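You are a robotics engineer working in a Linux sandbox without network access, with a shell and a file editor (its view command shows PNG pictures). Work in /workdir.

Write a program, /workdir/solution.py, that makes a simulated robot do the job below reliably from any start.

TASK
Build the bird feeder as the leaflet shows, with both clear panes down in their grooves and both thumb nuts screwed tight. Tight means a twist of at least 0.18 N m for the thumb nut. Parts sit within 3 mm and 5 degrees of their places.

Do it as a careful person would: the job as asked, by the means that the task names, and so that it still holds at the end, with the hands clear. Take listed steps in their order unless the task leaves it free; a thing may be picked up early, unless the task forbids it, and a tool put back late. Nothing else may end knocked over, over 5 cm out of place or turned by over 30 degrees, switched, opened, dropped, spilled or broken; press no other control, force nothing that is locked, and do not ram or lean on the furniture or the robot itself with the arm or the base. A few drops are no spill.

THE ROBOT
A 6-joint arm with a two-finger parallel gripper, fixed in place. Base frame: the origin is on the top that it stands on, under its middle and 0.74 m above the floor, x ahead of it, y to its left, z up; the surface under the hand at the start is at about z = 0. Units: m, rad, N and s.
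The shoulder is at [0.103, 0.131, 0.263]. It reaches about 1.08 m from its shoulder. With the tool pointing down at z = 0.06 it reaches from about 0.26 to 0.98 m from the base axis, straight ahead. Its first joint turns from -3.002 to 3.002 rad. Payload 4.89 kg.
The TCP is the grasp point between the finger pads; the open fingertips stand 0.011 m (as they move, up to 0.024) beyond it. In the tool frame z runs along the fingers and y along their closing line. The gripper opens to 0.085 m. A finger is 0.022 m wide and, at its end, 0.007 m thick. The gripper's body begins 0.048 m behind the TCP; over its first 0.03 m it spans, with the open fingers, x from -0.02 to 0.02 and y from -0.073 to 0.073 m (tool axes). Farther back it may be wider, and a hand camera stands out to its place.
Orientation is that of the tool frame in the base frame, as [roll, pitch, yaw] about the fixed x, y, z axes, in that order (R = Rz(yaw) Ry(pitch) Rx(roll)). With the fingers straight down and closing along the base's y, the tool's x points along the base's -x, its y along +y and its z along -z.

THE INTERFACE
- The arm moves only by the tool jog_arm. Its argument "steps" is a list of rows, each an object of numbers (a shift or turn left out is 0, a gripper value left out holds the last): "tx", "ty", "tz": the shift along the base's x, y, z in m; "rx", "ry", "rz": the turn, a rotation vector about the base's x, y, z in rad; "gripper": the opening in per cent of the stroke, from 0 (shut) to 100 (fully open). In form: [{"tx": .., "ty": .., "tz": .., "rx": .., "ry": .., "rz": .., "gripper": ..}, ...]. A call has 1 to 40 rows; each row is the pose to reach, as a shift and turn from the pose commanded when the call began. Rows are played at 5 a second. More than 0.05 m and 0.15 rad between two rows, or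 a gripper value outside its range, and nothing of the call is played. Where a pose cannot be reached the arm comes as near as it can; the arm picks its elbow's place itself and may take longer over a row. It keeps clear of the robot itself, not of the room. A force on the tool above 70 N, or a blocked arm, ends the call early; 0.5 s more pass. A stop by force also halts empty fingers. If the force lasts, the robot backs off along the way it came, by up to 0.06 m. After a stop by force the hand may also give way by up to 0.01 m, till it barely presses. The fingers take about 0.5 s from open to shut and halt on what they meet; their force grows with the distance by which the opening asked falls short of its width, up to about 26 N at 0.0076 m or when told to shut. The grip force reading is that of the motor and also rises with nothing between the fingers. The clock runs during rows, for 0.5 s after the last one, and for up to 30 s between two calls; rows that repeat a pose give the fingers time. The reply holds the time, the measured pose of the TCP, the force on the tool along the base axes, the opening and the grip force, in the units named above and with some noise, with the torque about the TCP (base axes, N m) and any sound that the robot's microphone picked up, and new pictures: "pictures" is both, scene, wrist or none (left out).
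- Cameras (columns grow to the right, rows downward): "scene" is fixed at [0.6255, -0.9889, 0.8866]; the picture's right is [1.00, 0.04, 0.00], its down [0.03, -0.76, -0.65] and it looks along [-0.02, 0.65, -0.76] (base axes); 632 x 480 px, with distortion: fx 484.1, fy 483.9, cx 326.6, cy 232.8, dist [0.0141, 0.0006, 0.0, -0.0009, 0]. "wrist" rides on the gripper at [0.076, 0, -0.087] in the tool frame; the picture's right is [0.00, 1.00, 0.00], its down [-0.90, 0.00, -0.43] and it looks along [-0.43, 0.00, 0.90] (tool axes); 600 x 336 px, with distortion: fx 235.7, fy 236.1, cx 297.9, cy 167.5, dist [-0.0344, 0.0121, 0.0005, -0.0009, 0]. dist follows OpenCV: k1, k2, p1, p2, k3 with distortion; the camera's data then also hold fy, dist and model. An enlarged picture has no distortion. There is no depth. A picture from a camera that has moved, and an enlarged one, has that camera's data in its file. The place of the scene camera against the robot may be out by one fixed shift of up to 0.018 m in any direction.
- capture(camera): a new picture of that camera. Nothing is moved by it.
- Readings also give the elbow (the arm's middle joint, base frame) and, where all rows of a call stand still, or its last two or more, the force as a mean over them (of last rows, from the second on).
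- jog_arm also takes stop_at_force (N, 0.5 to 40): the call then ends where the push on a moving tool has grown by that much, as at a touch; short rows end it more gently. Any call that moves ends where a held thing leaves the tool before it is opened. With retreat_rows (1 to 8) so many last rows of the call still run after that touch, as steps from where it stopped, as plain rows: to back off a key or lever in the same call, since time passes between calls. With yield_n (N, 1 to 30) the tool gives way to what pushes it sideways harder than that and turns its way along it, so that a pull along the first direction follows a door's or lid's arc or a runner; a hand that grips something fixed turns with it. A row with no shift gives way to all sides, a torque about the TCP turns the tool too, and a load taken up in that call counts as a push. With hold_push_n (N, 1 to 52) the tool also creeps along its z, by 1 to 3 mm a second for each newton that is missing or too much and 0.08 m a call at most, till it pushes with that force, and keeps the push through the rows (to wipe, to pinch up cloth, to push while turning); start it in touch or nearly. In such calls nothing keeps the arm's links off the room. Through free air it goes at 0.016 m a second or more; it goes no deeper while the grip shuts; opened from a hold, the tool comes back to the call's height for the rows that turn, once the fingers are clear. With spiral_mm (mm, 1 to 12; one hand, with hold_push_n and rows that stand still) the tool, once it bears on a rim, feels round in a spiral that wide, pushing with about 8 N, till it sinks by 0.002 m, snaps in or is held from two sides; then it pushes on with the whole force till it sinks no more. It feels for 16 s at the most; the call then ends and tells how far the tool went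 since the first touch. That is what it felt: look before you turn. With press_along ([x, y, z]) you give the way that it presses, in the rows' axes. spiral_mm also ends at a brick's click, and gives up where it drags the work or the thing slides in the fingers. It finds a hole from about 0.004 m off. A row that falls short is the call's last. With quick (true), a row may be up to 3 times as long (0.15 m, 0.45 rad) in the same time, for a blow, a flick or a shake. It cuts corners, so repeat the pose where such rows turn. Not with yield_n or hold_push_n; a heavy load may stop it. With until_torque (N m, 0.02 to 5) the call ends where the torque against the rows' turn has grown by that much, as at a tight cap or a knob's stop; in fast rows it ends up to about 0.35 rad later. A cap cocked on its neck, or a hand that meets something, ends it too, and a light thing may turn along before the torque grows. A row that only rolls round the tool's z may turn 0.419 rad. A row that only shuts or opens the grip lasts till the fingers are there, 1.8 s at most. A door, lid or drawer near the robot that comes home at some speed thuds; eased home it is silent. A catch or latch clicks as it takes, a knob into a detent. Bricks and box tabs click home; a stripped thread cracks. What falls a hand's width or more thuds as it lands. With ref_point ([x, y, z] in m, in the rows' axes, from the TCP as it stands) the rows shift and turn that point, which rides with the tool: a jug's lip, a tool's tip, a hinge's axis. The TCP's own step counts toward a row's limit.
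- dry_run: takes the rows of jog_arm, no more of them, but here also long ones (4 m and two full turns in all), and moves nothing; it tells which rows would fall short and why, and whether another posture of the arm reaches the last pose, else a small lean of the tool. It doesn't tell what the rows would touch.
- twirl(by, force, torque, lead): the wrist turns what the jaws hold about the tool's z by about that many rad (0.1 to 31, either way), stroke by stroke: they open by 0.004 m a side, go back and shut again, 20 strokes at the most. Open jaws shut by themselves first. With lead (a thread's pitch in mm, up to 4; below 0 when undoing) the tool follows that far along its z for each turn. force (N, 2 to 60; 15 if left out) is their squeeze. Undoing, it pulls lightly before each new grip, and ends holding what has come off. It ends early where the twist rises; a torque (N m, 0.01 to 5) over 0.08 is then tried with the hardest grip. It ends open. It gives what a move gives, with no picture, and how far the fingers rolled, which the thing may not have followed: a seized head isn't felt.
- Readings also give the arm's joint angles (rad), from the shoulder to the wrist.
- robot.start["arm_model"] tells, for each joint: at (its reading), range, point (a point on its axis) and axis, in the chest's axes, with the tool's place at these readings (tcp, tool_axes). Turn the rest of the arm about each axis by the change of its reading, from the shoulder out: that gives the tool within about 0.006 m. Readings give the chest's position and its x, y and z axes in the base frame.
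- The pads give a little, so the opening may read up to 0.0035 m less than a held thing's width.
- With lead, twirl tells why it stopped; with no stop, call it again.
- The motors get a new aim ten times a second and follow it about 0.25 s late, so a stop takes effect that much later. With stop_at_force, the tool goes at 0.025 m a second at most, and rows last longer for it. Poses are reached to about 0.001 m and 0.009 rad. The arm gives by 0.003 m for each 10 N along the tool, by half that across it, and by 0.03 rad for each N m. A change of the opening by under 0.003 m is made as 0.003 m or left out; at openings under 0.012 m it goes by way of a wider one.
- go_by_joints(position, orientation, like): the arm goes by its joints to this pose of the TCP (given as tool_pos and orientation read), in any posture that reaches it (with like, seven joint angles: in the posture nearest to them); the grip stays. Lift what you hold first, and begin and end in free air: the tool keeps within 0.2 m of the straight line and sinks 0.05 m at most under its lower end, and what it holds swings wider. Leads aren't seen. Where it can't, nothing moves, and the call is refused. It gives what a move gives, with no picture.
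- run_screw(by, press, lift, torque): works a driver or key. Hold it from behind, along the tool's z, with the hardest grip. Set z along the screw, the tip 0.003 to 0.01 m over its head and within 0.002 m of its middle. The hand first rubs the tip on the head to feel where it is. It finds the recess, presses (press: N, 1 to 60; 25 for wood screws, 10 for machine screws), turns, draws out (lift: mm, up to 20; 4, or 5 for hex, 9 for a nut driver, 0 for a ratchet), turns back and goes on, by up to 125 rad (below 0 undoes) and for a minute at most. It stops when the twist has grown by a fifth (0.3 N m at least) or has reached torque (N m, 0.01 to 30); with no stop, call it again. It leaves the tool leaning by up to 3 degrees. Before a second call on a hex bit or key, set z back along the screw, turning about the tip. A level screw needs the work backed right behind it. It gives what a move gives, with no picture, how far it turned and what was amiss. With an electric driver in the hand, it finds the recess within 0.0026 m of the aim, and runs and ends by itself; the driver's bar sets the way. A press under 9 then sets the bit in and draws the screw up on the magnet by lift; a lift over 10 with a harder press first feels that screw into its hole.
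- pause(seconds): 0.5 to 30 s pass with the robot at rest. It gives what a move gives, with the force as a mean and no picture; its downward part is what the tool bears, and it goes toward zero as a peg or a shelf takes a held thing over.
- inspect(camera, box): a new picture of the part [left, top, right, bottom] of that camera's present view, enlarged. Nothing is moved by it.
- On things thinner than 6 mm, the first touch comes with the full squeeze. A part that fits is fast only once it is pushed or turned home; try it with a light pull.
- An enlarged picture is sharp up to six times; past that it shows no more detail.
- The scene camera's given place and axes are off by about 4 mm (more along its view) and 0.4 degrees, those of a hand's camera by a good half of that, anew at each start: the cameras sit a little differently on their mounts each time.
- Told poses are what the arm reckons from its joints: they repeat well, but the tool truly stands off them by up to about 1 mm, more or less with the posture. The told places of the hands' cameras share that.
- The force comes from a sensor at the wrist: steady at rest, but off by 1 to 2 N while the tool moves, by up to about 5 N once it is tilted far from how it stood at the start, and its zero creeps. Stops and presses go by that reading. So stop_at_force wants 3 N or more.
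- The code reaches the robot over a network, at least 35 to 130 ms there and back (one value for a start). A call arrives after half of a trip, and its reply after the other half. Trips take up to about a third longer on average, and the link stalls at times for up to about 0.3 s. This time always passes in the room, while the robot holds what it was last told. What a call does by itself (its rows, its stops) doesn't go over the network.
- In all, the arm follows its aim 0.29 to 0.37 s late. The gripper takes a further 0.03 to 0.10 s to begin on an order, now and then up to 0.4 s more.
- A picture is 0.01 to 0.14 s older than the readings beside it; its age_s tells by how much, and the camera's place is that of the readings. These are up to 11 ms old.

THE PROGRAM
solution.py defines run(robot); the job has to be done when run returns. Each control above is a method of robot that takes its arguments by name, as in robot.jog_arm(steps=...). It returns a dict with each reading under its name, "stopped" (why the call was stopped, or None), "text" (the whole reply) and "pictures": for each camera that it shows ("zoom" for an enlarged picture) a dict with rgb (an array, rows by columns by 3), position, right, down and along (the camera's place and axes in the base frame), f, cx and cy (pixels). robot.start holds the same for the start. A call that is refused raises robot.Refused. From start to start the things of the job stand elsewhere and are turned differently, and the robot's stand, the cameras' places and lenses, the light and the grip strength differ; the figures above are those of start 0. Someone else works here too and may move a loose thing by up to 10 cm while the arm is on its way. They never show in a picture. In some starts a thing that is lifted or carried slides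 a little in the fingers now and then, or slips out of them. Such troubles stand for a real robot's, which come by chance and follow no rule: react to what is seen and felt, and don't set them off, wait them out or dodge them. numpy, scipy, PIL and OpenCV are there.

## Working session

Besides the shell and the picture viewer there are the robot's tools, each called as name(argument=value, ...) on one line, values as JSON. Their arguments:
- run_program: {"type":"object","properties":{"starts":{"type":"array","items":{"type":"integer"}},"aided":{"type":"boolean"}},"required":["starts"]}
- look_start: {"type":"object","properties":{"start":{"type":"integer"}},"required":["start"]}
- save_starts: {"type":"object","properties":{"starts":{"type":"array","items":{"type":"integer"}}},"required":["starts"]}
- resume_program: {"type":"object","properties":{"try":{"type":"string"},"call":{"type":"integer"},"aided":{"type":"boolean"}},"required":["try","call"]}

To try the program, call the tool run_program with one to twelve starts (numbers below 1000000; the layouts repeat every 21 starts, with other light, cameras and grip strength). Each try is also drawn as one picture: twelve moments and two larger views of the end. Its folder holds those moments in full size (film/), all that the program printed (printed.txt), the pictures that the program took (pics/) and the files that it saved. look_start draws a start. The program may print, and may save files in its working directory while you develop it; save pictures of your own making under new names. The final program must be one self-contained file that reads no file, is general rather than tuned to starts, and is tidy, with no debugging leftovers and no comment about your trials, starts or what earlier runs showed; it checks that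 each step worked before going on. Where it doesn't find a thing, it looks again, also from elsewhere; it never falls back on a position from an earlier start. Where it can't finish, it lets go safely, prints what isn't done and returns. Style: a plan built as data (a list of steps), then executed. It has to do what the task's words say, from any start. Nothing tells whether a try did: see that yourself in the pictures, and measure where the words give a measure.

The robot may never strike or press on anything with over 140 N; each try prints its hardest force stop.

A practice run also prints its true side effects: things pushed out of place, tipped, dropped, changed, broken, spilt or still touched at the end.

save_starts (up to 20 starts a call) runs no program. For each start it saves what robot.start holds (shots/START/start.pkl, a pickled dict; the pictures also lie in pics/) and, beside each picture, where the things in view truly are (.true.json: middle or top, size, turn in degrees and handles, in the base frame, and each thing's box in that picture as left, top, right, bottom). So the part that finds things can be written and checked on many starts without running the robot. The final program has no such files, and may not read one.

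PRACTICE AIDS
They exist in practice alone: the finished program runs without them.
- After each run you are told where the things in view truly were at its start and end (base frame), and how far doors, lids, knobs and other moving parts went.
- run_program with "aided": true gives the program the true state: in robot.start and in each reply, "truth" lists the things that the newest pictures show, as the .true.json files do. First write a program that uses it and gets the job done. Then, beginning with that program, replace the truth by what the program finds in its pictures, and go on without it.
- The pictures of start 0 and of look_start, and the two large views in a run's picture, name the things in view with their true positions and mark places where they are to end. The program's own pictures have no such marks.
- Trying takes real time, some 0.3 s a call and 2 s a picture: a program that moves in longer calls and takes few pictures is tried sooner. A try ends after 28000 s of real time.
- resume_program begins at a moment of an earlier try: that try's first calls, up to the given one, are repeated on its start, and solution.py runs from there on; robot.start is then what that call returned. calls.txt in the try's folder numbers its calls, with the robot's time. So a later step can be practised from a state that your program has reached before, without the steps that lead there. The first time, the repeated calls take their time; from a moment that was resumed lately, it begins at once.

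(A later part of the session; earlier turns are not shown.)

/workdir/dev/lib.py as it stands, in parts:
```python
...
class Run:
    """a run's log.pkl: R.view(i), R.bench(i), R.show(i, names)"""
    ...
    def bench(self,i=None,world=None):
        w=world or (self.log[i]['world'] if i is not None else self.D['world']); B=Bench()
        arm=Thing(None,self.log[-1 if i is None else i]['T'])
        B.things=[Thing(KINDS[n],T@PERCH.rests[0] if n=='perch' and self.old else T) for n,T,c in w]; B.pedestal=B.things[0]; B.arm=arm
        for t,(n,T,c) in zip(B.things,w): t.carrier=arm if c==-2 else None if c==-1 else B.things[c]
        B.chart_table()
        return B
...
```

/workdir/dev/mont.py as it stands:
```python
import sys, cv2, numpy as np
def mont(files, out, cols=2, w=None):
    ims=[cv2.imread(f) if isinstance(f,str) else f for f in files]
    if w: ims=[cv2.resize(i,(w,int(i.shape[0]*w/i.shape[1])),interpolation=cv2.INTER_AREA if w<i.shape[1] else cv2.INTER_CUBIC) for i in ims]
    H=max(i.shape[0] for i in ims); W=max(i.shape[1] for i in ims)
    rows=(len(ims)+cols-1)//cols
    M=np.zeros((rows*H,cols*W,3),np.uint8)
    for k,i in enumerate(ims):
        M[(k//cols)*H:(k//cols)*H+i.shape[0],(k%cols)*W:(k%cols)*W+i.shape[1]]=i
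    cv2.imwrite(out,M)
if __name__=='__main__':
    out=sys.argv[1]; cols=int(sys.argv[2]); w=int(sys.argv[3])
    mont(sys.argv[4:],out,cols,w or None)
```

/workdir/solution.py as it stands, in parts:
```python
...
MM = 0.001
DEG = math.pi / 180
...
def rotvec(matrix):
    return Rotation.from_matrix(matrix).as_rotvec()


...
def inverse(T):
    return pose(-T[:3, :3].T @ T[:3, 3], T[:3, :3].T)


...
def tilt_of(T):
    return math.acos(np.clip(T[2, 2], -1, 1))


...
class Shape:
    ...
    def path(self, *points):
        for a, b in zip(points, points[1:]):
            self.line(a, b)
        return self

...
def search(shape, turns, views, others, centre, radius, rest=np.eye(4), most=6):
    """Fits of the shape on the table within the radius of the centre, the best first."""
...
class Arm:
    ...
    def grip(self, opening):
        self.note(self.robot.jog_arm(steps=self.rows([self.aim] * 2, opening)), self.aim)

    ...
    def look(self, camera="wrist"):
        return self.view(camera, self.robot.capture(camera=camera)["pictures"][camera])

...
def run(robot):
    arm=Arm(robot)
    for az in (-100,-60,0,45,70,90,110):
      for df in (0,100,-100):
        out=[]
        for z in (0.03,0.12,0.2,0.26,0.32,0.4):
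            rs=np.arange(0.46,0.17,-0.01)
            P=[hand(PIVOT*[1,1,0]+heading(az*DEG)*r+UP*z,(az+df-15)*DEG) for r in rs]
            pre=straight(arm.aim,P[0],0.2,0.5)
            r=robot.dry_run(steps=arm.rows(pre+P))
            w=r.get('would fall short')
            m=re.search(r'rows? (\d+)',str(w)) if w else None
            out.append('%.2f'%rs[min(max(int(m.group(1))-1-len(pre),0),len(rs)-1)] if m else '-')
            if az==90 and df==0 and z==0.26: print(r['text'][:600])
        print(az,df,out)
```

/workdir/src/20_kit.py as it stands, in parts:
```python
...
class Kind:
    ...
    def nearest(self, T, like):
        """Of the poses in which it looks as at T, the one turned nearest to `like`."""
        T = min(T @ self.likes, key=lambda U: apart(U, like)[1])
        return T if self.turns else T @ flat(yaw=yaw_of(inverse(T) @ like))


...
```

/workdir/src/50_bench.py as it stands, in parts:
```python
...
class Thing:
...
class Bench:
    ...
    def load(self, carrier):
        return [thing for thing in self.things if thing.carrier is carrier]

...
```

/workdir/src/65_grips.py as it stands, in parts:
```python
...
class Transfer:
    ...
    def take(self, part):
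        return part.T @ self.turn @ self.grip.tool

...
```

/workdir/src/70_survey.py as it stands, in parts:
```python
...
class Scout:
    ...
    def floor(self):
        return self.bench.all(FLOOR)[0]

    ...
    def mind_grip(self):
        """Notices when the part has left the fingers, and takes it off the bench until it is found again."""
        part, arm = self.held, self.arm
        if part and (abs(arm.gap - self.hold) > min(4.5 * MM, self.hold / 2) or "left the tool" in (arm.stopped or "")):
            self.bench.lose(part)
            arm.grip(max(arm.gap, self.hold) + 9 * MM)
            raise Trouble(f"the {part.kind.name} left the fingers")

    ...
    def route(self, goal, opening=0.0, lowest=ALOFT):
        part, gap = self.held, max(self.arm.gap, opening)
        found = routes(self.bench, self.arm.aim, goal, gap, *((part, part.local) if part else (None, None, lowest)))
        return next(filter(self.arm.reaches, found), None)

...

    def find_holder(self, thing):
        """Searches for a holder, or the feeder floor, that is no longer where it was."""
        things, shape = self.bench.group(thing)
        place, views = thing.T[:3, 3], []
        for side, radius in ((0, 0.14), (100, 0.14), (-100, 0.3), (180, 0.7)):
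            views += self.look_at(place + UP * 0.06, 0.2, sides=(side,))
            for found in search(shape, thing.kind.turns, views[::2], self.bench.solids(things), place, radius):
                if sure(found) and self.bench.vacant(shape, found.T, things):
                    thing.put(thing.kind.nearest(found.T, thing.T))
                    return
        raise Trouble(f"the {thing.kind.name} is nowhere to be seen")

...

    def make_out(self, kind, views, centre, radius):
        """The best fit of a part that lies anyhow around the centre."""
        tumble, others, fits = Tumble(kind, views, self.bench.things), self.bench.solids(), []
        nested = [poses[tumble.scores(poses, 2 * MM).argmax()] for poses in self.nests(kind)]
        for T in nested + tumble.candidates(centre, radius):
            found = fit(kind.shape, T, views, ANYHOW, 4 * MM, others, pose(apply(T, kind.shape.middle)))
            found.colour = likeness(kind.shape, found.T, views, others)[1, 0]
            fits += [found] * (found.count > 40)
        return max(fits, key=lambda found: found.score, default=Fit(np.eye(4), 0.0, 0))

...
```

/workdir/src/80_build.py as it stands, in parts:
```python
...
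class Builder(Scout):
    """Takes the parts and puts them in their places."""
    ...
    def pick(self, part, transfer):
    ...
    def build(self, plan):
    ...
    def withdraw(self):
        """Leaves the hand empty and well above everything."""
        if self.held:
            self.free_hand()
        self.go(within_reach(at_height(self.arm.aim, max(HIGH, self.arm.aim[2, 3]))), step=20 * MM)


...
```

```bash
cd /workdir; cat src/80_build.py; cat dev/mk.py exp/dev_tail.py
```

```text
# ---------------------------------------------------------------- building

IN_HAND = leeway(1.2, 0.5, 2, 0.5, 2, 0.5)
SEATED = leeway(2, 2, 2, 2, 2, 2)


def best_fit(fits):
    """The best of the fits; the first one is the likeliest and is preferred a little."""
    return max(fits, key=lambda found: found.match + 0.06 * (found is fits[0]))


class Builder(Scout):
    """Takes the parts and puts them in their places."""

    def __init__(self, robot):
        super().__init__(robot)
        self.done = {}          # step: the part that it has put in
        self.tight = set()      # the nuts that have been screwed tight

    # Taking a part

    def clear_of(self, part, T, grip, way, margin):
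        """The tool at T drawn back along the way until the fingertips are above the part and what stands with it."""
        near = self.bench.group(part.carrier)[0] if part.carrier and part.carrier.kind.holds else [part]
        rise = max(thing.skin[:, 2].max() for thing in near) + margin - apply(T, fingertips(grip.width))[:, 2].min()
        return shifted(T, way * min(rise / way[2], 0.1))

    def over(self, part, transfer):
        return self.clear_of(part, transfer.take(part), transfer.grip, transfer.pick.way, 15 * MM)

    def lift(self, part, transfer):
        """The way from the grip to where the part can go straight up."""
        take = transfer.take(part)
        if transfer.pick.way is UP:
            return [take]
        return [shifted(T, UP * 3 * MM) for T in (take, self.over(part, transfer))]

    def choose(self, part, step):
        """The easiest transfer of a part to its place or, failing that, to where it is better to take."""
        for berth in chain([Berth(self.floor, step.settings, step.travel)], stages(self.bench, part)):
            for transfer in islice(transfers(self.bench, part, berth), 6):
                path, lift = self.route(self.over(part, transfer), transfer.pick.opening), self.lift(part, transfer)
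                carry = path and next(routes(self.bench, lift[-1], transfer.hover, transfer.grip.width, part,
                                             inverse(transfer.grip.tool)), None)
                if carry and self.arm.reaches([*thinned(path, 14), *lift, *thinned(carry, 23),
                                               shifted(transfer.hover, -UP * (berth.travel + HOVER))]):
                    return transfer, path
        raise Trouble(f"no grip reaches the {part.kind.name}")

    def approach(self, part, step):
        """Brings the open hand over a part and returns how it is to be taken; None if things have moved."""
        (transfer, path), before = self.choose(part, step), part.T
        self.travel(path[-1], transfer.pick.opening, path)
        gone = self.sight(part)
        if gone:
            self.find_again(gone)
        return transfer if not gone and apart(before, part.T)[0] < 5 * MM else None

    def pick(self, part, transfer):
        arm, grip, lift = self.arm, transfer.grip, self.lift(part, transfer)
        take, over = transfer.take(part), self.over(part, transfer)
        self.go(over)
        arm.move(take, step=4 * MM, stop_at_force=6)
        trouble = apart(arm.T, take)[0] > 2.5 * MM and f"the fingers met something on their way to the {part.kind.name}"
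        if not trouble:
            arm.grip(0.0)
            if not -min(4.5 * MM, grip.width / 2) < arm.gap - grip.width < 2.5 * MM:
                trouble = f"the fingers shut to {arm.gap / MM:.0f} mm instead of on the {part.kind.name}"
                arm.grip(transfer.pick.opening)
        if trouble:
            self.go(over, step=10 * MM)
            self.bench.lose(part)
            raise Trouble(trouble)
        local = inverse(arm.T) @ part.T @ transfer.turn
        aside = apply(local, np.multiply(grip.pinch.point, MM))[1]
        part.put(arm.T @ shifted(local, (0, -aside, 0)), arm)
        self.hold = arm.gap
        if len(lift) > 1:
            self.go(*lift, step=8 * MM)

    # Setting it down

    def measure(self, transfer):
        """Fits the berth and the held part in the same views, and returns the tool pose that seats the part."""
        part, arm, berth, shape = self.held, self.arm, transfer.berth, self.held.kind.shape
        target = apply(berth.T @ transfer.seat, shape.skin)
        target[:, 2] = target[:, 2].min() + berth.travel
        points = np.vstack([target, part.skin])
        views = arm.look_twice(points)
        seen = self.refit(berth.carrier, views) if berth.carrier else np.eye(4)
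        views += self.overlook(points, berth.carrier, seen) if berth.carrier else []
        pinch = pose(apply(part.T, np.multiply(transfer.grip.pinch.point, MM)), arm.T[:3, :3])
        others, local, fits = self.bench.solids([part]), inverse(pinch) @ part.T, []
        for pitches in ((0,), (7, -7, 15, -15, 25, -25)):
            for slide, pitch in product((0, 5 * MM, 10 * MM), pitches):
                T = shifted(pinch @ pose(turn=rot((0, pitch * DEG, 0))) @ local, -UP * slide)
                fits.append(fit(shape, T, views, IN_HAND, 3.5 * MM, others, pinch))
            if best_fit(fits).match > 0.5:
                break
        part.put(best_fit(fits).T, arm)
        goal = part.kind.nearest(seen @ transfer.seat, part.T) @ inverse(part.local)
        if best_fit(fits).match < 0.3 or self.bench.hand_room(goal, arm.gap, (part,)) < -1 * MM:
            raise Trouble(f"the {part.kind.name} sits askew in the fingers")
        return goal

    def lower(self, goal, travel, push):
        """Lowers the part toward its seat until it bears, slowest where it enters. Returns how far it is short."""
        arm, entry = self.arm, goal[2, 3] + travel
        marks = [(entry + 4 * MM, 4 * MM), (entry - 5 * MM, 1.7 * MM), (goal[2, 3] + 4 * MM, 5 * MM),
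                 (goal[2, 3] - (1.5 * MM if travel else 5 * MM), 2 * MM)]
        path = [arm.aim]
        for height, step in marks:
            if marks[-1][0] <= height < path[-1][2, 3]:
                path += straight(path[-1], at_height(goal, height), step)
        self.touch(*path, stop_at_force=push)
        return arm.T[2, 3] - goal[2, 3]

    def insert(self, transfer):
        arm, travel, name = self.arm, transfer.berth.travel, self.held.kind.name
        for _ in range(4):
            goal = self.measure(transfer)
            self.touch(shifted(goal, UP * (travel + 10 * MM)), step=5 * MM, stop_at_force=8)
            for push in (6, 10, 14):
                if self.lower(goal, travel, push) < (2 * MM if travel else 8 * MM):
                    return
                goal = self.measure(transfer)
                short = arm.T[2, 3] - goal[2, 3]
                if short < 2 * MM:
                    return
                if short > travel + 5 * MM:
                    break
                if short > travel - 4 * MM:
                    arm.press(12, [arm.aim] * 2, spiral_mm=3)
                else:
                    about = pose(self.held.place)
                    arm.press(10, [about @ flat(yaw=k * DEG) @ inverse(about) @ arm.aim
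                                   for k in (0, 0.7, 1.4, 2, 1.4, 0.7, 0, -0.7, -1.4, -2, -1.4, -0.7, 0, 0)])
                self.mind_grip()
                if arm.T[2, 3] - goal[2, 3] < 2 * MM:
                    return
                goal = at_height(arm.aim, goal[2, 3])
            self.go(at_height(arm.aim, max(goal[2, 3] + travel, arm.aim[2, 3]) + HOVER), step=10 * MM)
        raise Trouble(f"the {name} doesn't go into its place")

    def let_go(self, part, transfer):
        arm, holder = self.arm, transfer.berth.carrier
        part.put(part.T, holder if holder and holder.kind.holds else None)
        arm.grip(transfer.put.opening)
        self.go(self.clear_of(part, arm.aim, transfer.grip, UP, 20 * MM), step=12 * MM)

    def free_hand(self):
        """Sets down what the hand holds, at a free place if it can get to one."""
        part, arm = self.held, self.arm
        grip = Grip(inverse(part.local), Pinch(apply(inverse(part.local), UP * 0.01) / MM, self.hold / MM, 2))
        for berth in stages(self.bench, part):
            seats = np.concatenate([seat @ turns_of(part.kind, seat) for seat in berth.seats])
            put = stance(self.bench, part.kind, grip, berth.T @ seats, (part,))
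            transfer = put and Transfer(grip, np.eye(4), put, berth, seats[put.index], put)
            path = put and self.route(transfer.hover)
            if path:
                self.travel(transfer.hover, path=path)
                self.lower(shifted(transfer.hover, -UP * (berth.travel + HOVER)), berth.travel, 6)
                break
        else:
            self.touch(at_height(arm.aim, 0.0), step=5 * MM, stop_at_force=6)
        self.bench.lose(part)
        arm.grip(arm.gap + 12 * MM)

    # Nuts

    def twirl(self, part):
        """Runs the nut between the fingers down until it is tight."""
        arm = self.arm
        part.put(part.T)
        for _ in range(5):
            arm.note(arm.call("twirl", by=25.0, force=30, torque=TWIST, lead=PITCH))
            if arm.stopped:
                if "torque" in arm.stopped:
                    self.tight.add(part)
                break

    def tighten(self, part):
        """Takes a nut that stands on its rod from straight above, and screws it down."""
        arm, grip = self.arm, min(grips(NUT), key=lambda grip: grip.cost + grip.tool[2, 2])
        frames = pose(part.place - NUT.shape.middle) @ NUT.likes
        best = stance(self.bench, NUT, grip, frames, (part,))
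        if not best:
            raise Trouble("the hand can't stand over the thumb nut")
        take = frames[best.index] @ grip.tool
        self.travel(shifted(take, UP * 30 * MM), best.opening)
        arm.move(take, step=4 * MM, stop_at_force=6)
        self.twirl(part)
        self.go(shifted(arm.aim, UP * 35 * MM), step=12 * MM)

    # Checking

    def check(self, part, step):
        """Fits a part that has been let go of at its place."""
        shape, floor = part.kind.shape, self.floor
        views = self.arm.look_twice(part.skin)
        seen = self.refit(floor, views)
        views += self.overlook(part.skin, floor, seen)
        seat, others = part.kind.nearest(seen @ step.seat, part.T), self.bench.solids([part])
        found = best_fit([fit(shape, T, views, SEATED, 3.5 * MM, others, pose(apply(T, shape.middle)))
                          for T in (shifted(seat, UP * rise * MM) for rise in (0, 6, 12))])
        part.put(floor.T @ inverse(seen) @ found.T)
        if found.match < 0.4:
            self.bench.lose(part)

    def audit(self):
        """Looks the feeder over, and takes back the steps whose parts no longer show in their places."""
        views = self.look_at(self.floor.place, 0.16, sides=(70, -110))
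        self.refit(self.floor, views)
        for step, part in list(self.done.items()):
            found = fit(part.kind.shape, part.T, views, SEATED / 2, 3 * MM, self.bench.solids([part]), pose(part.place))
            if found.count > 60 and found.match < 0.4:
                self.bench.lose(self.done.pop(step))

    # The steps

    def advance(self, step, part):
        """Does the next thing that a part needs on its way to its place."""
        if self.held:
            self.free_hand()
        elif part not in self.bench.things:
            self.find_part(part)
            if self.done and self.bench.room(part.skin, 0.0, self.bench.but([self.floor]), 0.1) < 0.06:
                self.audit()
        elif step.thread and step.holds(part, self.floor, step.thread * MM):
            self.tighten(part)
            self.check(part, step)
        elif transfer := self.approach(part, step):
            self.pick(part, transfer)
            self.travel(transfer.hover)
            self.insert(transfer)
            arrived = transfer.berth.carrier is self.floor
            if arrived and step.thread and tilt_of(self.arm.T) > 177 * DEG:
                self.twirl(part)
            self.let_go(part, transfer)
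            if arrived:
                self.check(part, step)

    def fetch(self, step):
        """The part for a step: one that has gone astray, else the nearest."""
        kind = step.kind
        if not any(part.carrier is not self.floor for part in self.bench.all(kind) + self.bench.lost if part.kind is kind):
            self.take_stock(self.look_at(self.floor.place, 0.3) + self.look_farther())
        loose = [part for part in self.bench.lost + self.bench.things if part.kind is kind and part.carrier is not self.floor]
        return min(loose, key=lambda part: (part not in self.bench.lost, math.dist(part.place, self.floor.place)),
                   default=Thing(kind, self.floor.T))

    def do(self, step):
        part, troubles = self.fetch(step), 0
        for _ in range(20):
            try:
                self.advance(step, part)
            except Trouble as trouble:
                print(f"Trouble with the {part.kind.name}: {trouble}")
                troubles += 1
            if (part in self.bench.things and not part.carrier and step.holds(part, self.floor)
                    and (part in self.tight or not step.thread)):
                part.put(part.kind.nearest(self.floor.T @ step.seat, part.T), self.floor)
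                self.done[step] = part
                return
            if troubles > 7:
                break
        raise Trouble(f"the {part.kind.name} can't be put in its place")

    def build(self, plan):
        self.survey()
        for _ in range(2 * len(plan)):
            if len(self.done) == len(plan):
                self.audit()
            step = next((step for step in plan if step not in self.done), None)
            if not step:
                return
            self.do(step)

    def withdraw(self):
        """Leaves the hand empty and well above everything."""
        if self.held:
            self.free_hand()
        self.go(within_reach(at_height(self.arm.aim, max(HIGH, self.arm.aim[2, 3]))), step=20 * MM)


def run(robot):
    builder = Builder(robot)
    for job in (lambda: builder.build(PLAN), builder.withdraw):
        try:
            job()
        except Trouble as trouble:
            print("Stopped:", trouble)
    left = [step.kind.name for step in PLAN if step not in builder.done]
    print("Not done: " + ", ".join(left) if left else "The bird feeder is built.")
"""mk.py [upto=N] [learn=1] [resume=runs/X:step] -> builds a development solution.py"""
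import sys, glob, pickle, base64
o=dict(a.split('=') for a in sys.argv[1:]); res=''
if 'resume' in o:
    d,i=o['resume'].split(':'); st=pickle.load(open(d+'/log.pkl','rb'))['states'][int(i)]
    res=base64.b64encode(pickle.dumps(st)).decode(); print('resume at call',st['call'])
src=''.join(open(f).read() for f in sorted(glob.glob('/workdir/src/*.py')))
import re
tr=[n for n in ('survey','look_round','take_stock','find_again','approach','sight','pick','measure','insert','let_go','check','screw','recover','restage','press','set_down','tighten','find_fallen','feel_in','attempt') if re.search(r'def %s\(self'%n,src)]
open('/workdir/solution.py','w').write(src+f"\nUPTO={o.get('upto',99)}\nLEARNING={o.get('learn',0)}\nRESUME={res!r}\nTRACED={tr}\nBIAS=[{o.get('bias','0,0,0')}]\n"+open('/workdir/exp/dev_tail.py').read()+(open(o['exp']).read() if 'exp' in o else ''))


# ======================================================================== development only
import pickle, time, sys, traceback, base64
np.set_printoptions(precision=1, suppress=True, linewidth=200)
LOG, TRACE, CALLS, STATES = [], open('trace.txt', 'w'), [0], {}
KINDS = {k.name: k for k in list(globals().values()) if isinstance(k, Kind)}
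def say(*a):
    print(*a, file=TRACE); TRACE.flush()
def brief(T):
    return '%s %s' % (T[:3, 3] * 1000, np.round(rotvec(T[:3, :3]) / DEG, 2).tolist())
class Rec:
    def __init__(self, robot): self.robot, self.start, self.arm, self.b, self.tag = robot, robot.start, None, None, ''
    def __getattr__(self, name):
        def call(**kw):
            CALLS[0] += 1
            r = getattr(self.robot, name)(**kw)
            for c, p in (r.get('pictures') or {}).items():
                p = dict(p); rgb = p.pop('rgb'); p['png'] = cv2.imencode('.webp', np.ascontiguousarray(rgb), [cv2.IMWRITE_WEBP_QUALITY, 97])[1]
                LOG.append(dict(tag=self.tag, call=CALLS[0], cam=kw.get('camera'), zoom=c == 'zoom', pic=p, T=self.b.arm.T, gap=self.b.arm.gap, truth=r.get('truth'), world=world(self.b), twist=self.b.arm.mounts['wrist'].twist))
                say('   #%d pic %d %s' % (CALLS[0], len(LOG) - 1, c))
            if 'tool_pos' in r:
                opts = {k: v for k, v in kw.items() if k != 'steps'}
                last = kw['steps'][-1] if 'steps' in kw else {}
                text = [x for x in r['text'].split('\n') if x.split(':')[0] not in ('time', 'tool_pos', 'orientation', 'contact_force', 'wrist_torque', 'finger_gap', 'gripper_force', 'joint angles', 'elbow', 'chest position', 'chest axes', 'mean force') and not x.startswith('joints allow')]
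                text = ' | '.join(text).replace(": the force on the tool changed by as much as was asked; the commanded pose now lies on the row's line, as far along as the tool got", ' (touch)')
                say('   #%d %s n=%d %s d=%s t=%.0f at %s F=%s tq=%s gap=%.1f g=%.0f %s%s' % (CALLS[0], name, len(kw.get('steps', [])), ','.join('%s=%s' % (k[:6], v) for k, v in opts.items() if k != 'press_along'), np.array([last.get(k, 0) for k in ('tx', 'ty', 'tz')]) * 1000, r['time'], np.array(r['tool_pos']) * 1000, np.array(r['contact_force']), np.round(r['wrist_torque'], 2).tolist(), r['finger_gap'] * 1000, r['gripper_force'], 'STOP ' if r['stopped'] else '', text[:500]))
            return r
        return call
def world(b):
    th = b.bench.things
    return [(t.kind.name, t.local.copy(), -2 if t.carrier is b.arm else th.index(t.carrier) if t.carrier else -1) for t in th]
def restore(b, state):
    b.bench.things = [Thing(KINDS[n], T) for n, T, c in state['world']]
    b.bench.pedestal = b.bench.things[0]
    for t, (n, T, c) in zip(b.bench.things, state['world']):
        t.carrier = b.arm if c == -2 else None if c == -1 else b.bench.things[c]
    for k, (told, twist) in state['mounts'].items():
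        b.arm.mounts[k] = Mount(told); b.arm.mounts[k].twist = twist
    b.arm.aim, b.arm.moves = state['aim'], 8
def traced(cls, name):
    f = getattr(cls, name)
    def g(self, *a, **k):
        say(' > %s %s' % (name, ' '.join(getattr(getattr(x, 'kind', None), 'name', '') for x in a)))
        old, self.arm.robot.tag = self.arm.robot.tag, name
        try:
            r = f(self, *a, **k)
        except Trouble as e:
            say(' ! %s: %s' % (name, e)); raise
        finally:
            self.arm.robot.tag = old
        if name == 'check': say(' < check', *r)
        if name == 'approach': say(' < approach cost %.1f inhand %s open %.0f' % (r.cost, brief(r.inhand), r.opening * 1000))
        return r
    setattr(cls, name, g)
for _n in TRACED:
    traced(Builder, _n)
_fit = fit
def fit(shape, T, views, freedom, reach=4 * MM, others=(), mount=None, level=False):
    r = _fit(shape, T, views, freedom, reach, others, mount, level)
    who = sys._getframe(1).f_code.co_name
    if who not in ('match_near', 'fit'):
        say('   fit[%s] %s m=%.2f n=%d moved %s' % (who, 'floor' if shape is FLOOR.shape else '', r.match, r.count, brief(inverse(T) @ r.T)))
    return r
_sure = sure
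def sure(f):
    if sys._getframe(1).f_code.co_name != 'take_stock': say('   sure? %.2f+%.2f at %s' % (f.match, f.colour, f.T[:3, 3] * 1000))
    return _sure(f)
Arm.learning = LEARNING
Arm.bias = np.array(BIAS) * MM
def run(robot):
    rec = Rec(robot)
    if RESUME:
        state = pickle.loads(base64.b64decode(RESUME)); CALLS[0] = state['call']
        rec.start = dict(rec.start if 'tool_pos' in rec.start else state['last'], pictures=state['pics'])
    rec.b = b = Builder(rec)
    pics = {c: {k: v for k, v in p.items() if k != 'rgb'} for c, p in rec.start['pictures'].items()}
    try:
        if RESUME: restore(b, state)
        else: b.survey()
        def keep(i):
            last = dict(tool_pos=b.arm.T[:3, 3], orientation=Rotation.from_matrix(b.arm.T[:3, :3]).as_euler('xyz'), finger_gap=b.arm.gap, stopped=None, contact_force=b.arm.force)
            STATES[i] = dict(step=i, call=CALLS[0], world=world(b), aim=b.arm.aim, last=last, pics=pics, mounts={k: (m.told, m.twist) for k, m in b.arm.mounts.items()})
        for i, step in list(enumerate(PLAN))[state['step'] if RESUME else 0:UPTO]:
            say('STEP', i, step.kind.name, 'call', CALLS[0]); keep(i)
            try:
                b.do(step)
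            except Trouble as e:
                print('step', i, step.kind.name, 'call', CALLS[0], str(e)[:150]); say('TROUBLE', e); rec.tag = 'trouble'
                b.arm.look(); b.arm.look('scene')
                lost = b.held
                if lost: b.bench.things.remove(lost)
                b.arm.move(shifted(b.arm.aim, UP * 0.06), opening=0.06)
                b.arm.look(); b.arm.look_closer(b.arm.look('scene'), b.arm.T[:3, 3] + np.array([[.12, .12, 0], [-.12, -.12, -.25]]), 'scene')
            keep(i + 1)
        if 'experiment' in globals(): experiment(b, keep)
    except Exception as e:
        traceback.print_exc(file=TRACE); print('FAILED', repr(e))
    finally:
        TRACE.flush()
        pickle.dump(dict(log=LOG, states=STATES, world=world(b), mounts={k: (m.told, m.twist) for k, m in b.arm.mounts.items()}), open('log.pkl', 'wb'))
```

```bash
cd /workdir; cat dev/lib.py dev/t2.py dev/st.sh dev/tr.sh dev/sum.py dev/v.py; nproc; free -g; df -h /workdir | tail -1
```

```text
import sys, pickle, glob, json, time, os
sys.path.insert(0,'/workdir/dev')
from mont import mont

for _f in sorted(glob.glob('/workdir/src/*.py')):
    exec(compile(open(_f).read(),_f,'exec'))
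np.set_printoptions(precision=2,suppress=True,linewidth=170)
def overlay(view, items, k=2, others=(), label=None, gamma=0.7):
    im=cv2.resize(view.rgb[:,:,::-1],None,fx=k,fy=k,interpolation=cv2.INTER_CUBIC)
    im=(255*(im/255.)**gamma).astype(np.uint8)
    for shape,T in items:
        P,_=outline(shape.edges,T,view.eye); s=view.sees(P,np.concatenate([shape.solids_at(T),np.reshape(others,(-1,FACES,4))]))
        for u,v in view.project(P[s])[0]:
            cv2.circle(im,(int(((u+.5)*k-.5)*8),int(((v+.5)*k-.5)*8)),8 if k>1.2 else 4,(255,255,0),-1,cv2.LINE_AA,3)
    if label: cv2.putText(im,label,(5,18),0,0.55,(0,255,255),1)
    return im
def shapefit(build, par, T, views, freedom, mount=None, reaches=(3,3,2,2,1.5,1,1,.8,.6,.6), others=(), sig=2.0, fixed=()):
    par=dict(par); names=[n for n in par if n not in fixed]
    for reach in reaches:
        reach*=MM; S=build(**par); Ss=[build(**{**par,n:par[n]+1e-5}) for n in names]; rows=[]
        for v in views:
            P,D=outline(S.edges,T,v.eye); s=v.sees(P,np.concatenate([S.solids_at(T),np.reshape(others,(-1,FACES,4))]))
            if not s.any(): continue
            o,w,m,sc=v.edge_offsets(P[s],D[s],reach)
            mv=[sg*p@F[:3,:3] for sg,F in ((1,T),(-1,v.camera)) for p in (m,np.cross(P[s]-F[:3,3],m))]
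            sh=[np.sum((outline(x.edges,T,v.eye)[0][s]-P[s])*m,1)/1e-5 if len(x.edges)==len(P) else 0*o for x in Ss]
            rows.append(np.column_stack([o,w,0.08*MM+0.4/sc,*mv,*sh]))
        R=np.vstack(rows); sp=np.maximum(np.concatenate([freedom,[3*MM]*3+[.3*DEG]*3 if mount else np.zeros(6),[sig]*len(names)]),1e-9)
        o,w,nz,J=R[:,0],R[:,1],R[:,2],R[:,3:]*sp; c=np.zeros(len(sp))
        for _ in range(5):
            t=w/(1+((o-J@c)/(nz+reach/4))**2)**2/(3*nz)**2
            c=np.linalg.solve(J.T*t@J+np.eye(len(sp)),J.T@(t*o))
        res=o-J@c; c*=sp; T=twisted(T,c[:6])
        if mount: mount.twist=mount.twist+c[6:12]
        for n,d in zip(names,c[12:]): par[n]+=d
    inl=(abs(res)<2.5*nz)&(w>.08)
    print({k:round(float(v),2) for k,v in par.items()},'pos',T[:3,3]*1000,'yaw %.2f'%(yaw_of(T)/DEG),'tilt %.2f match %.3f rms %.3f'%(tilt_of(T)/DEG,inl.mean(),res[inl].std()*1000))
    return par,T
def mounts_of(log):
    w=[l for l in log if l['cam']=='wrist'][0]; c=[l for l in log if l['cam']=='scene'][0]
    return {'wrist':Mount(inverse(w['T'])@told_place(w['pic'])),'scene':Mount(told_place(c['pic']))}
def view_of(l, mounts):
    sc=hand_shape(round(l['gap']*1000)).solids_at(l['T'])
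    return View(l['pic'],mounts['wrist'],l['T'],sc[:5]) if l['cam']=='wrist' else View(l['pic'],mounts['scene'],np.eye(4),np.concatenate([sc,Posture(l['T']).solids()]))
def views_of(log, tags, mounts, zoom=None):
    return [view_of(l,mounts) for l in log if l['tag'].startswith(tags) and (zoom is None or l['zoom']==zoom)]
def true_floor(D):
    t=D['truth'][0] if isinstance(D['truth'],list) else D['truth']['things'][0]
    return flat(*t['centre'][:2],0,t['yaw']*DEG)
def load_world(s):
    W=pickle.load(open(f'/workdir/dev/world{s}.pkl','rb')); B=Bench()
    K={k.name:k for k in (FLOOR,LEAFLET,ROOF,STAND,PEG_BLOCK,PERCH_RACK,DISH,ROLL,WEDGE,NUT,WASHER)}
    for n,T in W['things']:
        if n in K: B.add(K[n],T)
    return B
KINDS = {k.name: k for k in list(globals().values()) if isinstance(k, Kind)}
class Run:
    """a run's log.pkl: R.view(i), R.bench(i), R.show(i, names)"""
    def __init__(self, name):
        self.D=pickle.load(open(f'/workdir/runs/{name}/log.pkl','rb')); self.log=self.D['log']; self.old=name<'018'
        self.mounts={k:Mount(t) for k,(t,w) in self.D['mounts'].items()}
        for k,(t,w) in self.D['mounts'].items(): self.mounts[k].twist=w
    def view(self,i):
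        l=self.log[i]
        if 'rgb' not in l['pic']: l['pic']['rgb']=cv2.imdecode(l['pic']['png'],1)
        return view_of(l,self.mounts)
    def bench(self,i=None,world=None):
        w=world or (self.log[i]['world'] if i is not None else self.D['world']); B=Bench()
        arm=Thing(None,self.log[-1 if i is None else i]['T'])
        B.things=[Thing(KINDS[n],T@PERCH.rests[0] if n=='perch' and self.old else T) for n,T,c in w]; B.pedestal=B.things[0]; B.arm=arm
        for t,(n,T,c) in zip(B.things,w): t.carrier=arm if c==-2 else None if c==-1 else B.things[c]
        B.chart_table()
        return B
    def show(self,i,names=None,k=1,at=None):
        B=self.bench(i if at is None else at)
        B.arm.local=self.log[i]['T']
        return overlay(self.view(i),[(t.kind.shape,t.T) for t in B.things[1:] if names is None or t.kind.name in names],k,B.solids(),'%d %s #%d'%(i,self.log[i]['tag'],self.log[i]['call']))
def sheet(ims,cols=2,out='/workdir/dev/o.png',w=None):
    w=w or ims[0].shape[1]; ims=[cv2.resize(i,(w,int(i.shape[0]*w/i.shape[1])),interpolation=cv2.INTER_AREA) for i in ims]
    h=max(i.shape[0] for i in ims); S=np.zeros((h*((len(ims)+cols-1)//cols),w*cols,3),np.uint8)
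    for n,i in enumerate(ims): S[n//cols*h:n//cols*h+i.shape[0],n%cols*w:n%cols*w+w]=i
    cv2.imwrite(out,S)
def find(R,tag,name=None,zoom=None,cam=None):
    out=[]
    for i,l in enumerate(R.log):
        held=[n for n,T,c in l['world'] if c==-2]
        if l['tag']==tag and (name is None or name in held) and zoom in (None,l['zoom']) and cam in (None,l['cam']): out.append(i)
    return out
def at_call(R,call): return [i for i,l in enumerate(R.log) if l['call']==call][0]
# offline planner test on the 014 worlds
exec(open('/workdir/dev/lib.py').read())
for s in sys.argv[1:]:
    R=Run(f'014_start{s}'); B=R.bench(world=R.D['states'][0]['world']); F=B.all(FLOOR)[0]; out=[]
    for n,step in enumerate(PLAN):
        part=min([p for p in B.all(step.kind) if p.carrier is not F],key=lambda p:math.dist(p.place,F.place))
        t0=time.time(); t=next(transfers(B,part,Berth(F,step.settings,step.travel)),None); t1=time.time()
        if t:
            path=next(routes(B,t.take(part),t.hover,t.grip.width,part,inverse(t.grip.tool)),None)
            low=[apply(T@inverse(t.grip.tool),part.kind.shape.skin)[:,2].min()*1000 for T in path] if path else [0]
            pin=inverse(t.grip.tool)@np.r_[np.multiply(t.grip.pinch.point,MM),1]
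            out.append('%-6s c%.1f lean %2.0f pin%s x%.0f d%.0f op %.0f/%.0f%s t %.1f+%.1f n%d low %s'%(part.kind.name[-6:],t.cost,180-tilt_of(t.take(part))/DEG,t.grip.pinch.point,pin[0]*1000,(tip_of(t.grip.width)-pin[2])*1000,t.pick.opening*1000,t.put.opening*1000,'' if t.pick.way is UP else ' slant',t1-t0,time.time()-t1,len(low),thinned(low,9).round().astype(int).tolist()))
        else: out.append(part.kind.name+' NONE %.1f'%(t1-t0))
        part.put(F.T@step.seat,F)
    print(s,*out,sep='\n')
#!/bin/bash
# st.sh run step [width]: one step's compact trace
awk -v s="$2" '/^STEP/{p=($2==s)} p' runs/$1/trace.txt | grep -v ' pic ' | grep -v '^ > ' | sed -E 's/ +/ /g; s/\[ /[/g; s/jog_arm //; s/ F=\[[^]]*\] tq=\[[^]]*\]( gap=[0-9.]+ g=0 )/\1/; s/ t=[0-9]+//; s/ tq=\[[^]]*\]//; s/stopped in row/row/; s/; the commanded pose is now the measured one//' | cut -c1-${3:-260}
#!/bin/bash
# tr.sh run [from-step-regex]  compact trace
sed -n "/${2:-.}/,\$p" runs/$1/trace.txt | sed -E 's/ \| joints allow.*//; s/joints allow.*//; s/np.float64//g; s/mean force: [^|]*//; s/: the force on the tool changed.*//; s/jog_arm //; s/ +/ /g' | grep -v ' pic ' | grep -v '^ > ' | cut -c1-${3:-200}
"""sum.py RUN... one line per step: first in-hand fit, number of measures, feels, check"""
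import sys,re
for run in sys.argv[1:]:
    print('==',run); steps=open(f'/workdir/runs/{run}/trace.txt').read().split('STEP ')[1:]
    for s in steps:
        head=s.split('\n')[0].split(' call')[0]
        inh=re.findall(r'fit\[measure\]  m=(\S+) n=\d+ moved (\[.*?\]) (\[.*?\])',s); fl=re.findall(r'fit\[measure\] floor m=(\S+) n=(\d+)',s)
        chk=re.findall(r'< check (\S+) \[(.*?)\] (\S+)',s); feels=s.count('spiral='); tr=re.findall(r'TROUBLE (.{0,70})',s)
        odd=tr or feels or len(inh)!=1 or float(inh[0][0])<.8 or float(fl[0][0])<.75 or not chk or float(chk[0][0])<.8 or max(abs(float(x)) for x in chk[0][1].split())>1.5
        if odd: print(' ',head,'| hand',' '.join(m for m,_,_ in inh),re.sub(' +',' ',inh[0][1]+inh[0][2]) if inh else '','| floor',fl[0] if fl else '','| feels',feels,'|',re.sub(' +',' ',' '.join(chk[0])) if chk else '',*tr)
"""v.py RUN i,j,k [names|-|all] [cols] [width] -> dev/o.png"""
import sys; exec(open('/workdir/dev/lib.py').read())
R=Run(sys.argv[1]); names=sys.argv[3] if len(sys.argv)>3 else 'all'
names=None if names=='all' else names.split(',')
sheet([R.show(int(i),names) for i in sys.argv[2].split(',')],int(sys.argv[4]) if len(sys.argv)>4 else 2,w=int(sys.argv[5]) if len(sys.argv)>5 else 600)
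2
               total        used        free      shared  buff/cache   available
Mem:               3           0           3           0           0           3
Swap:              0           0           0
/dev/vda        252G  2.6G   79G   4% /
```

```bash
cd /workdir; cat > exp/dev_tail.py <<'EOF'


# ======================================================================== development only
import pickle, time, sys, traceback, base64
np.set_printoptions(precision=1, suppress=True, linewidth=200)
LOG, TRACE, CALLS, STATES = [], open('trace.txt', 'w'), [0], {}
KINDS = {k.name: k for k in list(globals().values()) if isinstance(k, Kind)}
def say(*a):
    print(*a, file=TRACE); TRACE.flush()
def brief(T):
    return '%s %s' % (T[:3, 3] * 1000, np.round(rotvec(T[:3, :3]) / DEG, 2).tolist())
SKIP = ('time', 'tool_pos', 'orientation', 'contact_force', 'wrist_torque', 'finger_gap', 'gripper_force', 'joint angles', 'elbow', 'chest position', 'chest axes', 'mean force')
class Rec:
    def __init__(self, robot): self.robot, self.start, self.b, self.tag, self.Refused, self.cpu, self.t = robot, robot.start, None, '', robot.Refused, time.process_time(), 0
    def __getattr__(self, name):
        def call(**kw):
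            CALLS[0] += 1
            if time.process_time() - self.cpu > 8: say('   (cpu %.0f s)' % (time.process_time() - self.cpu))
            r = getattr(self.robot, name)(**kw)
            for c, p in (r.get('pictures') or {}).items():
                p = dict(p); rgb = p.pop('rgb'); p['png'] = cv2.imencode('.webp', np.ascontiguousarray(rgb), [cv2.IMWRITE_WEBP_QUALITY, 97])[1]
                LOG.append(dict(tag=self.tag, call=CALLS[0], cam=kw.get('camera'), zoom=c == 'zoom', pic=p, T=self.b.arm.T, gap=self.b.arm.gap, truth=r.get('truth'), world=world(self.b), lost=[(t.kind.name, t.T) for t in self.b.bench.lost], twist=self.b.arm.mounts['wrist'].twist))
                say('   #%d pic %d %s %s' % (CALLS[0], len(LOG) - 1, kw.get('camera'), 'zoom' * (c == 'zoom')))
            if name == 'dry_run' and r.get('would fall short'): say('   #%d dry %s' % (CALLS[0], r['text'].replace('\n', ' ')[:200]))
            if 'tool_pos' in r and name != 'dry_run':
                opts = {k: v for k, v in kw.items() if k != 'steps'}; self.t = r['time']
                last = kw['steps'][-1] if 'steps' in kw else {}
                text = [x for x in r['text'].split('\n') if x.split(':')[0] not in SKIP and not x.startswith('joints allow')]
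                text = ' | '.join(text).replace(": the force on the tool changed by as much as was asked; the commanded pose now lies on the row's line, as far along as the tool got", ' (touch)')
                say('   #%d %s n=%d %s d=%s t=%.0f at %s F=%s tq=%s gap=%.1f g=%.0f %s%s' % (CALLS[0], name, len(kw.get('steps', [])), ','.join('%s=%s' % (k[:6], v) for k, v in opts.items() if k != 'press_along'), np.array([last.get(k, 0) for k in ('tx', 'ty', 'tz')]) * 1000, r['time'], np.array(r['tool_pos']) * 1000, np.array(r['contact_force']), np.round(r['wrist_torque'], 2).tolist(), r['finger_gap'] * 1000, r['gripper_force'], 'STOP ' if r['stopped'] else '', text[:500]))
            self.cpu = time.process_time()
            return r
        return call
def world(b, th=None):
    th = th or b.bench.things
    return [(t.kind.name, t.local.copy(), -2 if t.carrier is b.arm else th.index(t.carrier) if t.carrier else -1) for t in th]
def keep(b, key):
    th, a = b.bench.things + b.bench.lost, b.arm
    last = dict(tool_pos=a.T[:3, 3], orientation=Rotation.from_matrix(a.T[:3, :3]).as_euler('xyz'), finger_gap=a.gap, stopped=None, contact_force=a.force)
    STATES[key] = dict(call=CALLS[0], world=world(b, th), lost=len(b.bench.lost), aim=a.aim, last=last, pics=PICS, mounts={k: (m.told, m.twist.copy()) for k, m in a.mounts.items()}, table=b.bench.table, hold=b.hold,
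                       done={PLAN.index(s): th.index(p) for s, p in b.done.items() if p in th}, tight=[th.index(p) for p in b.tight if p in th])
def restore(b, state):
    th = [Thing(KINDS[n], T) for n, T, c in state['world']]
    for t, (n, T, c) in zip(th, state['world']):
        t.carrier = b.arm if c == -2 else None if c == -1 else th[c]
    n = len(th) - state['lost']
    b.bench.things, b.bench.lost, b.bench.pedestal, b.bench.table, b.hold = th[:n], th[n:], th[0], state['table'], state['hold']
    b.done, b.tight = {PLAN[s]: th[p] for s, p in state['done'].items()}, {th[p] for p in state['tight']}
    for k, (told, twist) in state['mounts'].items():
        b.arm.mounts[k].told, b.arm.mounts[k].twist = told, twist
    b.arm.overview.told = b.arm.mounts['scene'].told
    b.arm.aim, b.arm.moves = state['aim'], 8
def traced(cls, name):
    f = getattr(cls, name)
    def g(self, *a, **k):
        if name == 'do': say('STEP', PLAN.index(a[0]), a[0].kind.name, 'call', CALLS[0], 't=%.0f' % self.arm.robot.t); keep(self, 's%d' % PLAN.index(a[0]))
        if name == 'advance': keep(self, 'c%d' % CALLS[0])
        say(' > %s %s' % (name, ' '.join(getattr(getattr(x, 'kind', x), 'name', '') for x in a)), 'c%d' % CALLS[0] if name == 'advance' else '')
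        old, self.arm.robot.tag = self.arm.robot.tag, name
        try:
            r = f(self, *a, **k)
        except Trouble as e:
            if not getattr(e, 'said', 0): say(' ! %s: %s' % (name, e)); e.said = 1
            raise
        finally:
            self.arm.robot.tag = old
        if name == 'check': p = a[0]; say(' < check', 'LOST' * (p not in self.bench.things), brief(inverse(p.kind.nearest(self.floor.T @ a[1].seat, p.T)) @ p.T))
        if name == 'choose': t = r[0]; say(' < choose cost %.1f pinch %s lean %.0f open %.0f berth %s' % (t.cost, t.grip.pinch.point, 180 - tilt_of(t.take(a[0])) / DEG, t.pick.opening * 1000, t.berth.carrier.kind.name if t.berth.carrier else 'table'))
        if name == 'sight' and r: say(' < sight gone', r.kind.name)
        if name in ('find_part', 'find_holder'): say(' < found', brief(a[0].T), a[0].carrier.kind.name if a[0].carrier else '')
        if name == 'make_out': say(' < make_out m=%.2f c=%.2f n=%d %s' % (r.match, r.colour, r.count, brief(r.T)))
        return r
    setattr(cls, name, g)
for _n in TRACED:
    traced(Builder, _n)
_fit = fit
def fit(shape, T, *a, **k):
    r = _fit(shape, T, *a, **k)
    who = sys._getframe(1); who = who.f_back.f_code.co_name if who.f_code.co_name.startswith('<') else who.f_code.co_name
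    if who not in ('match_near', 'fit', 'make_out'):
        say('   fit[%s] %s m=%.2f n=%d moved %s' % (who, next((k.name for k in KINDS.values() if k.shape is shape), 'group'), r.match, r.count, brief(inverse(T) @ r.T)))
    return r
_sure = sure
def sure(f):
    if sys._getframe(1).f_code.co_name != 'take_stock': say('   sure? %.2f+%.2f at %s' % (f.match, f.colour, f.T[:3, 3] * 1000))
    return _sure(f)
if DROPS:
    _travel = Builder.travel
    def travel(self, goal, opening=None, path=None):
        step = next((i for i, s in enumerate(PLAN) if s not in self.done), None)
        if self.held and step in DROPS:
            share = DROPS.pop(step); path = path or self.route(goal)
            self.go(*path[1:max(2, int(len(path) * share))], step=17 * MM); say(' * dev drop'); self.arm.grip(self.hold + 0.03); self.mind_grip()
        _travel(self, goal, opening, path)
    Builder.travel = travel
def run(robot):
    global PICS
    rec = Rec(robot)
    if RESUME:
        state = pickle.loads(base64.b64decode(RESUME)); CALLS[0] = state['call']
        pics = {c: dict(p, rgb=np.zeros(p['shape'], np.uint8)) for c, p in state['pics'].items()}
        rec.start = dict(rec.start if 'tool_pos' in rec.start else state['last'], pictures=pics)
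    PICS = {c: dict({k: v for k, v in p.items() if k != 'rgb'}, shape=p['rgb'].shape) for c, p in rec.start['pictures'].items()}
    rec.b = b = Builder(rec)
    try:
        if RESUME: restore(b, state); b.survey = lambda: None
        if 'experiment' in globals(): experiment(b)
        else:
            try: b.build(PLAN[:UPTO])
            except Trouble as e:
                print('Stopped:', e); say('STOPPED', e); rec.tag = 'end'; b.arm.look(); b.arm.look('scene')
            keep(b, 'end'); b.withdraw()
        print('left', [i for i, s in enumerate(PLAN[:UPTO]) if s not in b.done], 't=%.0f' % rec.t); say('END')
    except Exception as e:
        traceback.print_exc(file=TRACE); print('FAILED', repr(e))
    finally:
        TRACE.flush()
        pickle.dump(dict(log=LOG, states=STATES, world=world(b), mounts={k: (m.told, m.twist) for k, m in b.arm.mounts.items()}), open('log.pkl', 'wb'))
EOF
cat > dev/mk.py <<'EOF'
"""mk.py [upto=N] [resume=RUN:s5|c123] [drops=step:share,...] [exp=file] [final=1] -> builds solution.py"""
import sys, glob, pickle, base64, re
o=dict(a.split('=') for a in sys.argv[1:]); res=''
src=''.join(open(f).read() for f in sorted(glob.glob('/workdir/src/*.py')))
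if 'final' in o: open('/workdir/solution.py','w').write(src); sys.exit()
if 'resume' in o:
    d,i=o['resume'].split(':'); st=pickle.load(open('/workdir/runs/'+d+'/log.pkl','rb'))['states'][i]
    res=base64.b64encode(pickle.dumps(st)).decode(); print('resume at call',st['call'])
names='survey look_round take_stock settle_scene_camera do advance choose sight find_part find_holder make_out pick measure insert let_go free_hand twirl tighten check audit drag turn_over'.split()
tr=[n for n in names if re.search(r'def %s\(self'%n,src)]
open('/workdir/solution.py','w').write(src+f"\nUPTO={o.get('upto',99)}\nRESUME={res!r}\nTRACED={tr}\nDROPS={{{o.get('drops','')}}}\n"+open('/workdir/exp/dev_tail.py').read()+(open(o['exp']).read() if 'exp' in o else ''))
EOF
python3 dev/mk.py && python3 -c "
import os; os.chdir('/tmp'); exec(open('/workdir/solution.py').read()); print('ok')"; python3 --version
```

```text
ok
Python 3.13.15
```

```bash
cd /workdir; cat > dev/t3.py <<'EOF'
exec(open('/workdir/dev/lib.py').read())
from collections import Counter
R=Run('014_start12')
print(Counter((l['tag'],l['cam'],l['zoom']) for l in R.log))
print(R.log[0]['truth'] and str(R.log[0]['truth'])[:1500])
EOF
python3 dev/t3.py; python3 dev/t2.py 3 | cut -c1-170
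```

```text
Counter({('measure', 'wrist', False): 23, ('measure', 'wrist', True): 23, ('measure', 'scene', False): 23, ('measure', 'scene', True): 23, ('sight', 'wrist', False): 19, ('sight', 'wrist', True): 19, ('check', 'wrist', False): 16, ('check', 'wrist', True): 16, ('look_round', 'wrist', False): 7, ('trouble', 'wrist', False): 4, ('trouble', 'scene', False): 4, ('look_round', 'wrist', True): 3, ('trouble', 'scene', True): 2, ('survey', 'scene', False): 1, ('find_again', 'wrist', False): 1, ('screw', 'wrist', False): 1, ('screw', 'wrist', True): 1})
[{'name': 'feeder floor', 'centre': [0.62, 0.001, 0.085], 'size': [0.32, 0.2, 0.169], 'yaw': -12.0, 'tilt': 0, 'foot_top_z': [0.0, 0.169]}, {'name': 'gable', 'centre': [0.364, 0.022, 0.061], 'size': [0.018, 0.1, 0.11], 'yaw': -103.0, 'tilt': 0, 'foot_top_z': [0.006, 0.116]}, {'name': 'hopper pane', 'centre': [0.343, -0.065, 0.044], 'size': [0.13, 0.003, 0.076], 'yaw': -13.0, 'tilt': 2, 'foot_top_z': [0.006, 0.082]}, {'name': 'perch', 'centre': [0.617, -0.213, 0.02], 'size': [0.15, 0.012, 0.012], 'yaw': 6.0, 'tilt': 0, 'foot_top_z': [0.014, 0.026]}, {'name': 'suet peg', 'centre': [0.749, -0.218, 0.045], 'size': [0.012, 0.012, 0.08], 'yaw': -7.0, 'tilt': 0, 'foot_top_z': [0.005, 0.085]}, {'name': 'suet roll', 'centre': [1.072, -0.193, 0.023], 'size': [0.046, 0.046, 0.045], 'yaw': -119.0, 'tilt': 0, 'foot_top_z': [0.0, 0.045]}, {'name': 'water dish', 'centre': [0.452, -0.255, 0.017], 'size': [0.05, 0.05, 0.034], 'yaw': -168.0, 'tilt': 0, 'foot_top_z': [0.0, 0.034]}, {'name': 'sealing washer', 'centre': [0.629, -0.271, 0.005], 'size': [0.022, 0.022, 0.009], 'yaw': -110.0, 'tilt': 0, 'foot_top_z': [0.0, 0.009]}, {'name': 'gable', 'centre': [0.377, 0.077, 0.061], 'size': [0.018, 0.1, 0.11], 'yaw': -103.0, 'tilt': 0, 'foot_top_z':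 [0.006, 0.116]}, {'name': 'hopper pane', 'centre': [0.352, -0.026, 0.044], 'size': [0.13, 0.003, 0.076], 'yaw': -13.0, 'tilt': 2, 'foot_top_z': [0.006, 0.082]}, {'name': 'perch', 'centre': [0.613, -0.169, 0.02], 'size': [0.15, 0.012, 0.012], 'yaw': 6.0, 't
3
 wedge c1.3 lean  0 pin(22, 0, 7.5) x0 d4 op 56/56 t 0.2+0.3 n25 low [0, 20, 40, 40, 59, 70, 128, 147, 38]
perch  c0.1 lean  0 pin(0, 0, 75) x0 d8 op 28/28 t 0.1+0.3 n23 low [14, 41, 22, 62, 122, 166, 188, 142, 56]
perch  c0.1 lean  0 pin(0, 0, 75) x0 d8 op 28/28 t 0.1+0.2 n14 low [14, 41, 41, 41, 41, 22, 40, 62, 56]
r dish c0.8 lean  8 pin(0, 0, 26) x0 d8 op 66/66 t 0.1+0.3 n34 low [0, 20, 20, 20, 41, 24, 62, 101, 32]
r dish c4.4 lean 30 pin(0, 0, 26) x-0 d8 op 66/59 t 1.3+0.3 n27 low [0, 85, 119, 136, 136, 136, 124, 93, 32]
et peg c0.0 lean  0 pin(0, 0, 68) x0 d10 op 28/28 t 0.1+0.3 n25 low [5, 45, 28, 20, 20, 20, 38, 38, 32]
et peg c0.0 lean  0 pin(0, 0, 68) x0 d10 op 28/28 t 0.0+0.3 n31 low [5, 45, 41, 24, 40, 23, 61, 45, 32]
t roll c1.9 lean 15 pin(0, 0, 30) x-0 d11 op 62/62 t 0.1+0.3 n32 low [0, 20, 27, 27, 20, 35, 83, 102, 99]
t roll c4.6 lean 38 pin(0, 0, 30) x0 d11 op 62/62 t 0.4+0.4 n46 low [0, 27, 27, 20, 36, 62, 62, 62, 99]
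gable  c0.4 lean  0 pin(0, 0, 98) x-0 d10 op 34/34 t 0.2+0.3 n31 low [6, 46, 81, 104, 152, 188, 169, 169, 183]
gable  c0.9 lean  0 pin(0, 0, 98) x0 d10 op 34/34 t 0.2+0.4 n41 low [6, 46, 46, 82, 122, 163, 188, 188, 183]
pane   c0.6 lean  0 pin(0, 0, 66) x0 d10 op 19/19 t 0.1+0.3 n26 low [6, 46, 60, 68, 124, 123, 124, 135, 129]
pane   c0.8 lean  8 pin(0, 0, 66) x-0 d10 op 19/19 t 0.1+0.2 n35 low [6, 46, 20, 20, 20, 20, 43, 104, 129]
roof   c0.9 lean  0 pin(0, 0, 52) x0 d5 op 44/44 t 0.1+0.3 n29 low [0, 29, 60, 85, 159, 174, 174, 164, 145]
washer c0.0 lean  0 pin(0, 0, 6.5) x0 d5 op 38/38 t 0.0+0.2 n19 low [0, 20, 20, 38, 98, 139, 168, 188, 183]
washer c2.8 lean  8 pin(0, 0, 6.5) x6 d3 op 38/38 t 0.1+0.3 n43 low [0, 20, 20, 20, 20, 66, 126, 165, 183]
mb nut c0.0 lean  0 pin(0, 0, 11) x0 d5 op 43/43 t 0.0+0.3 n23 low [0, 20, 20, 20, 62, 102, 162, 188, 183]
mb nut c0.0 lean  0 pin(0, 0, 11) x0 d5 op 43/43 t 0.0+0.3 n37 low [0, 20, 45, 45, 39, 95, 138, 182, 183]
```

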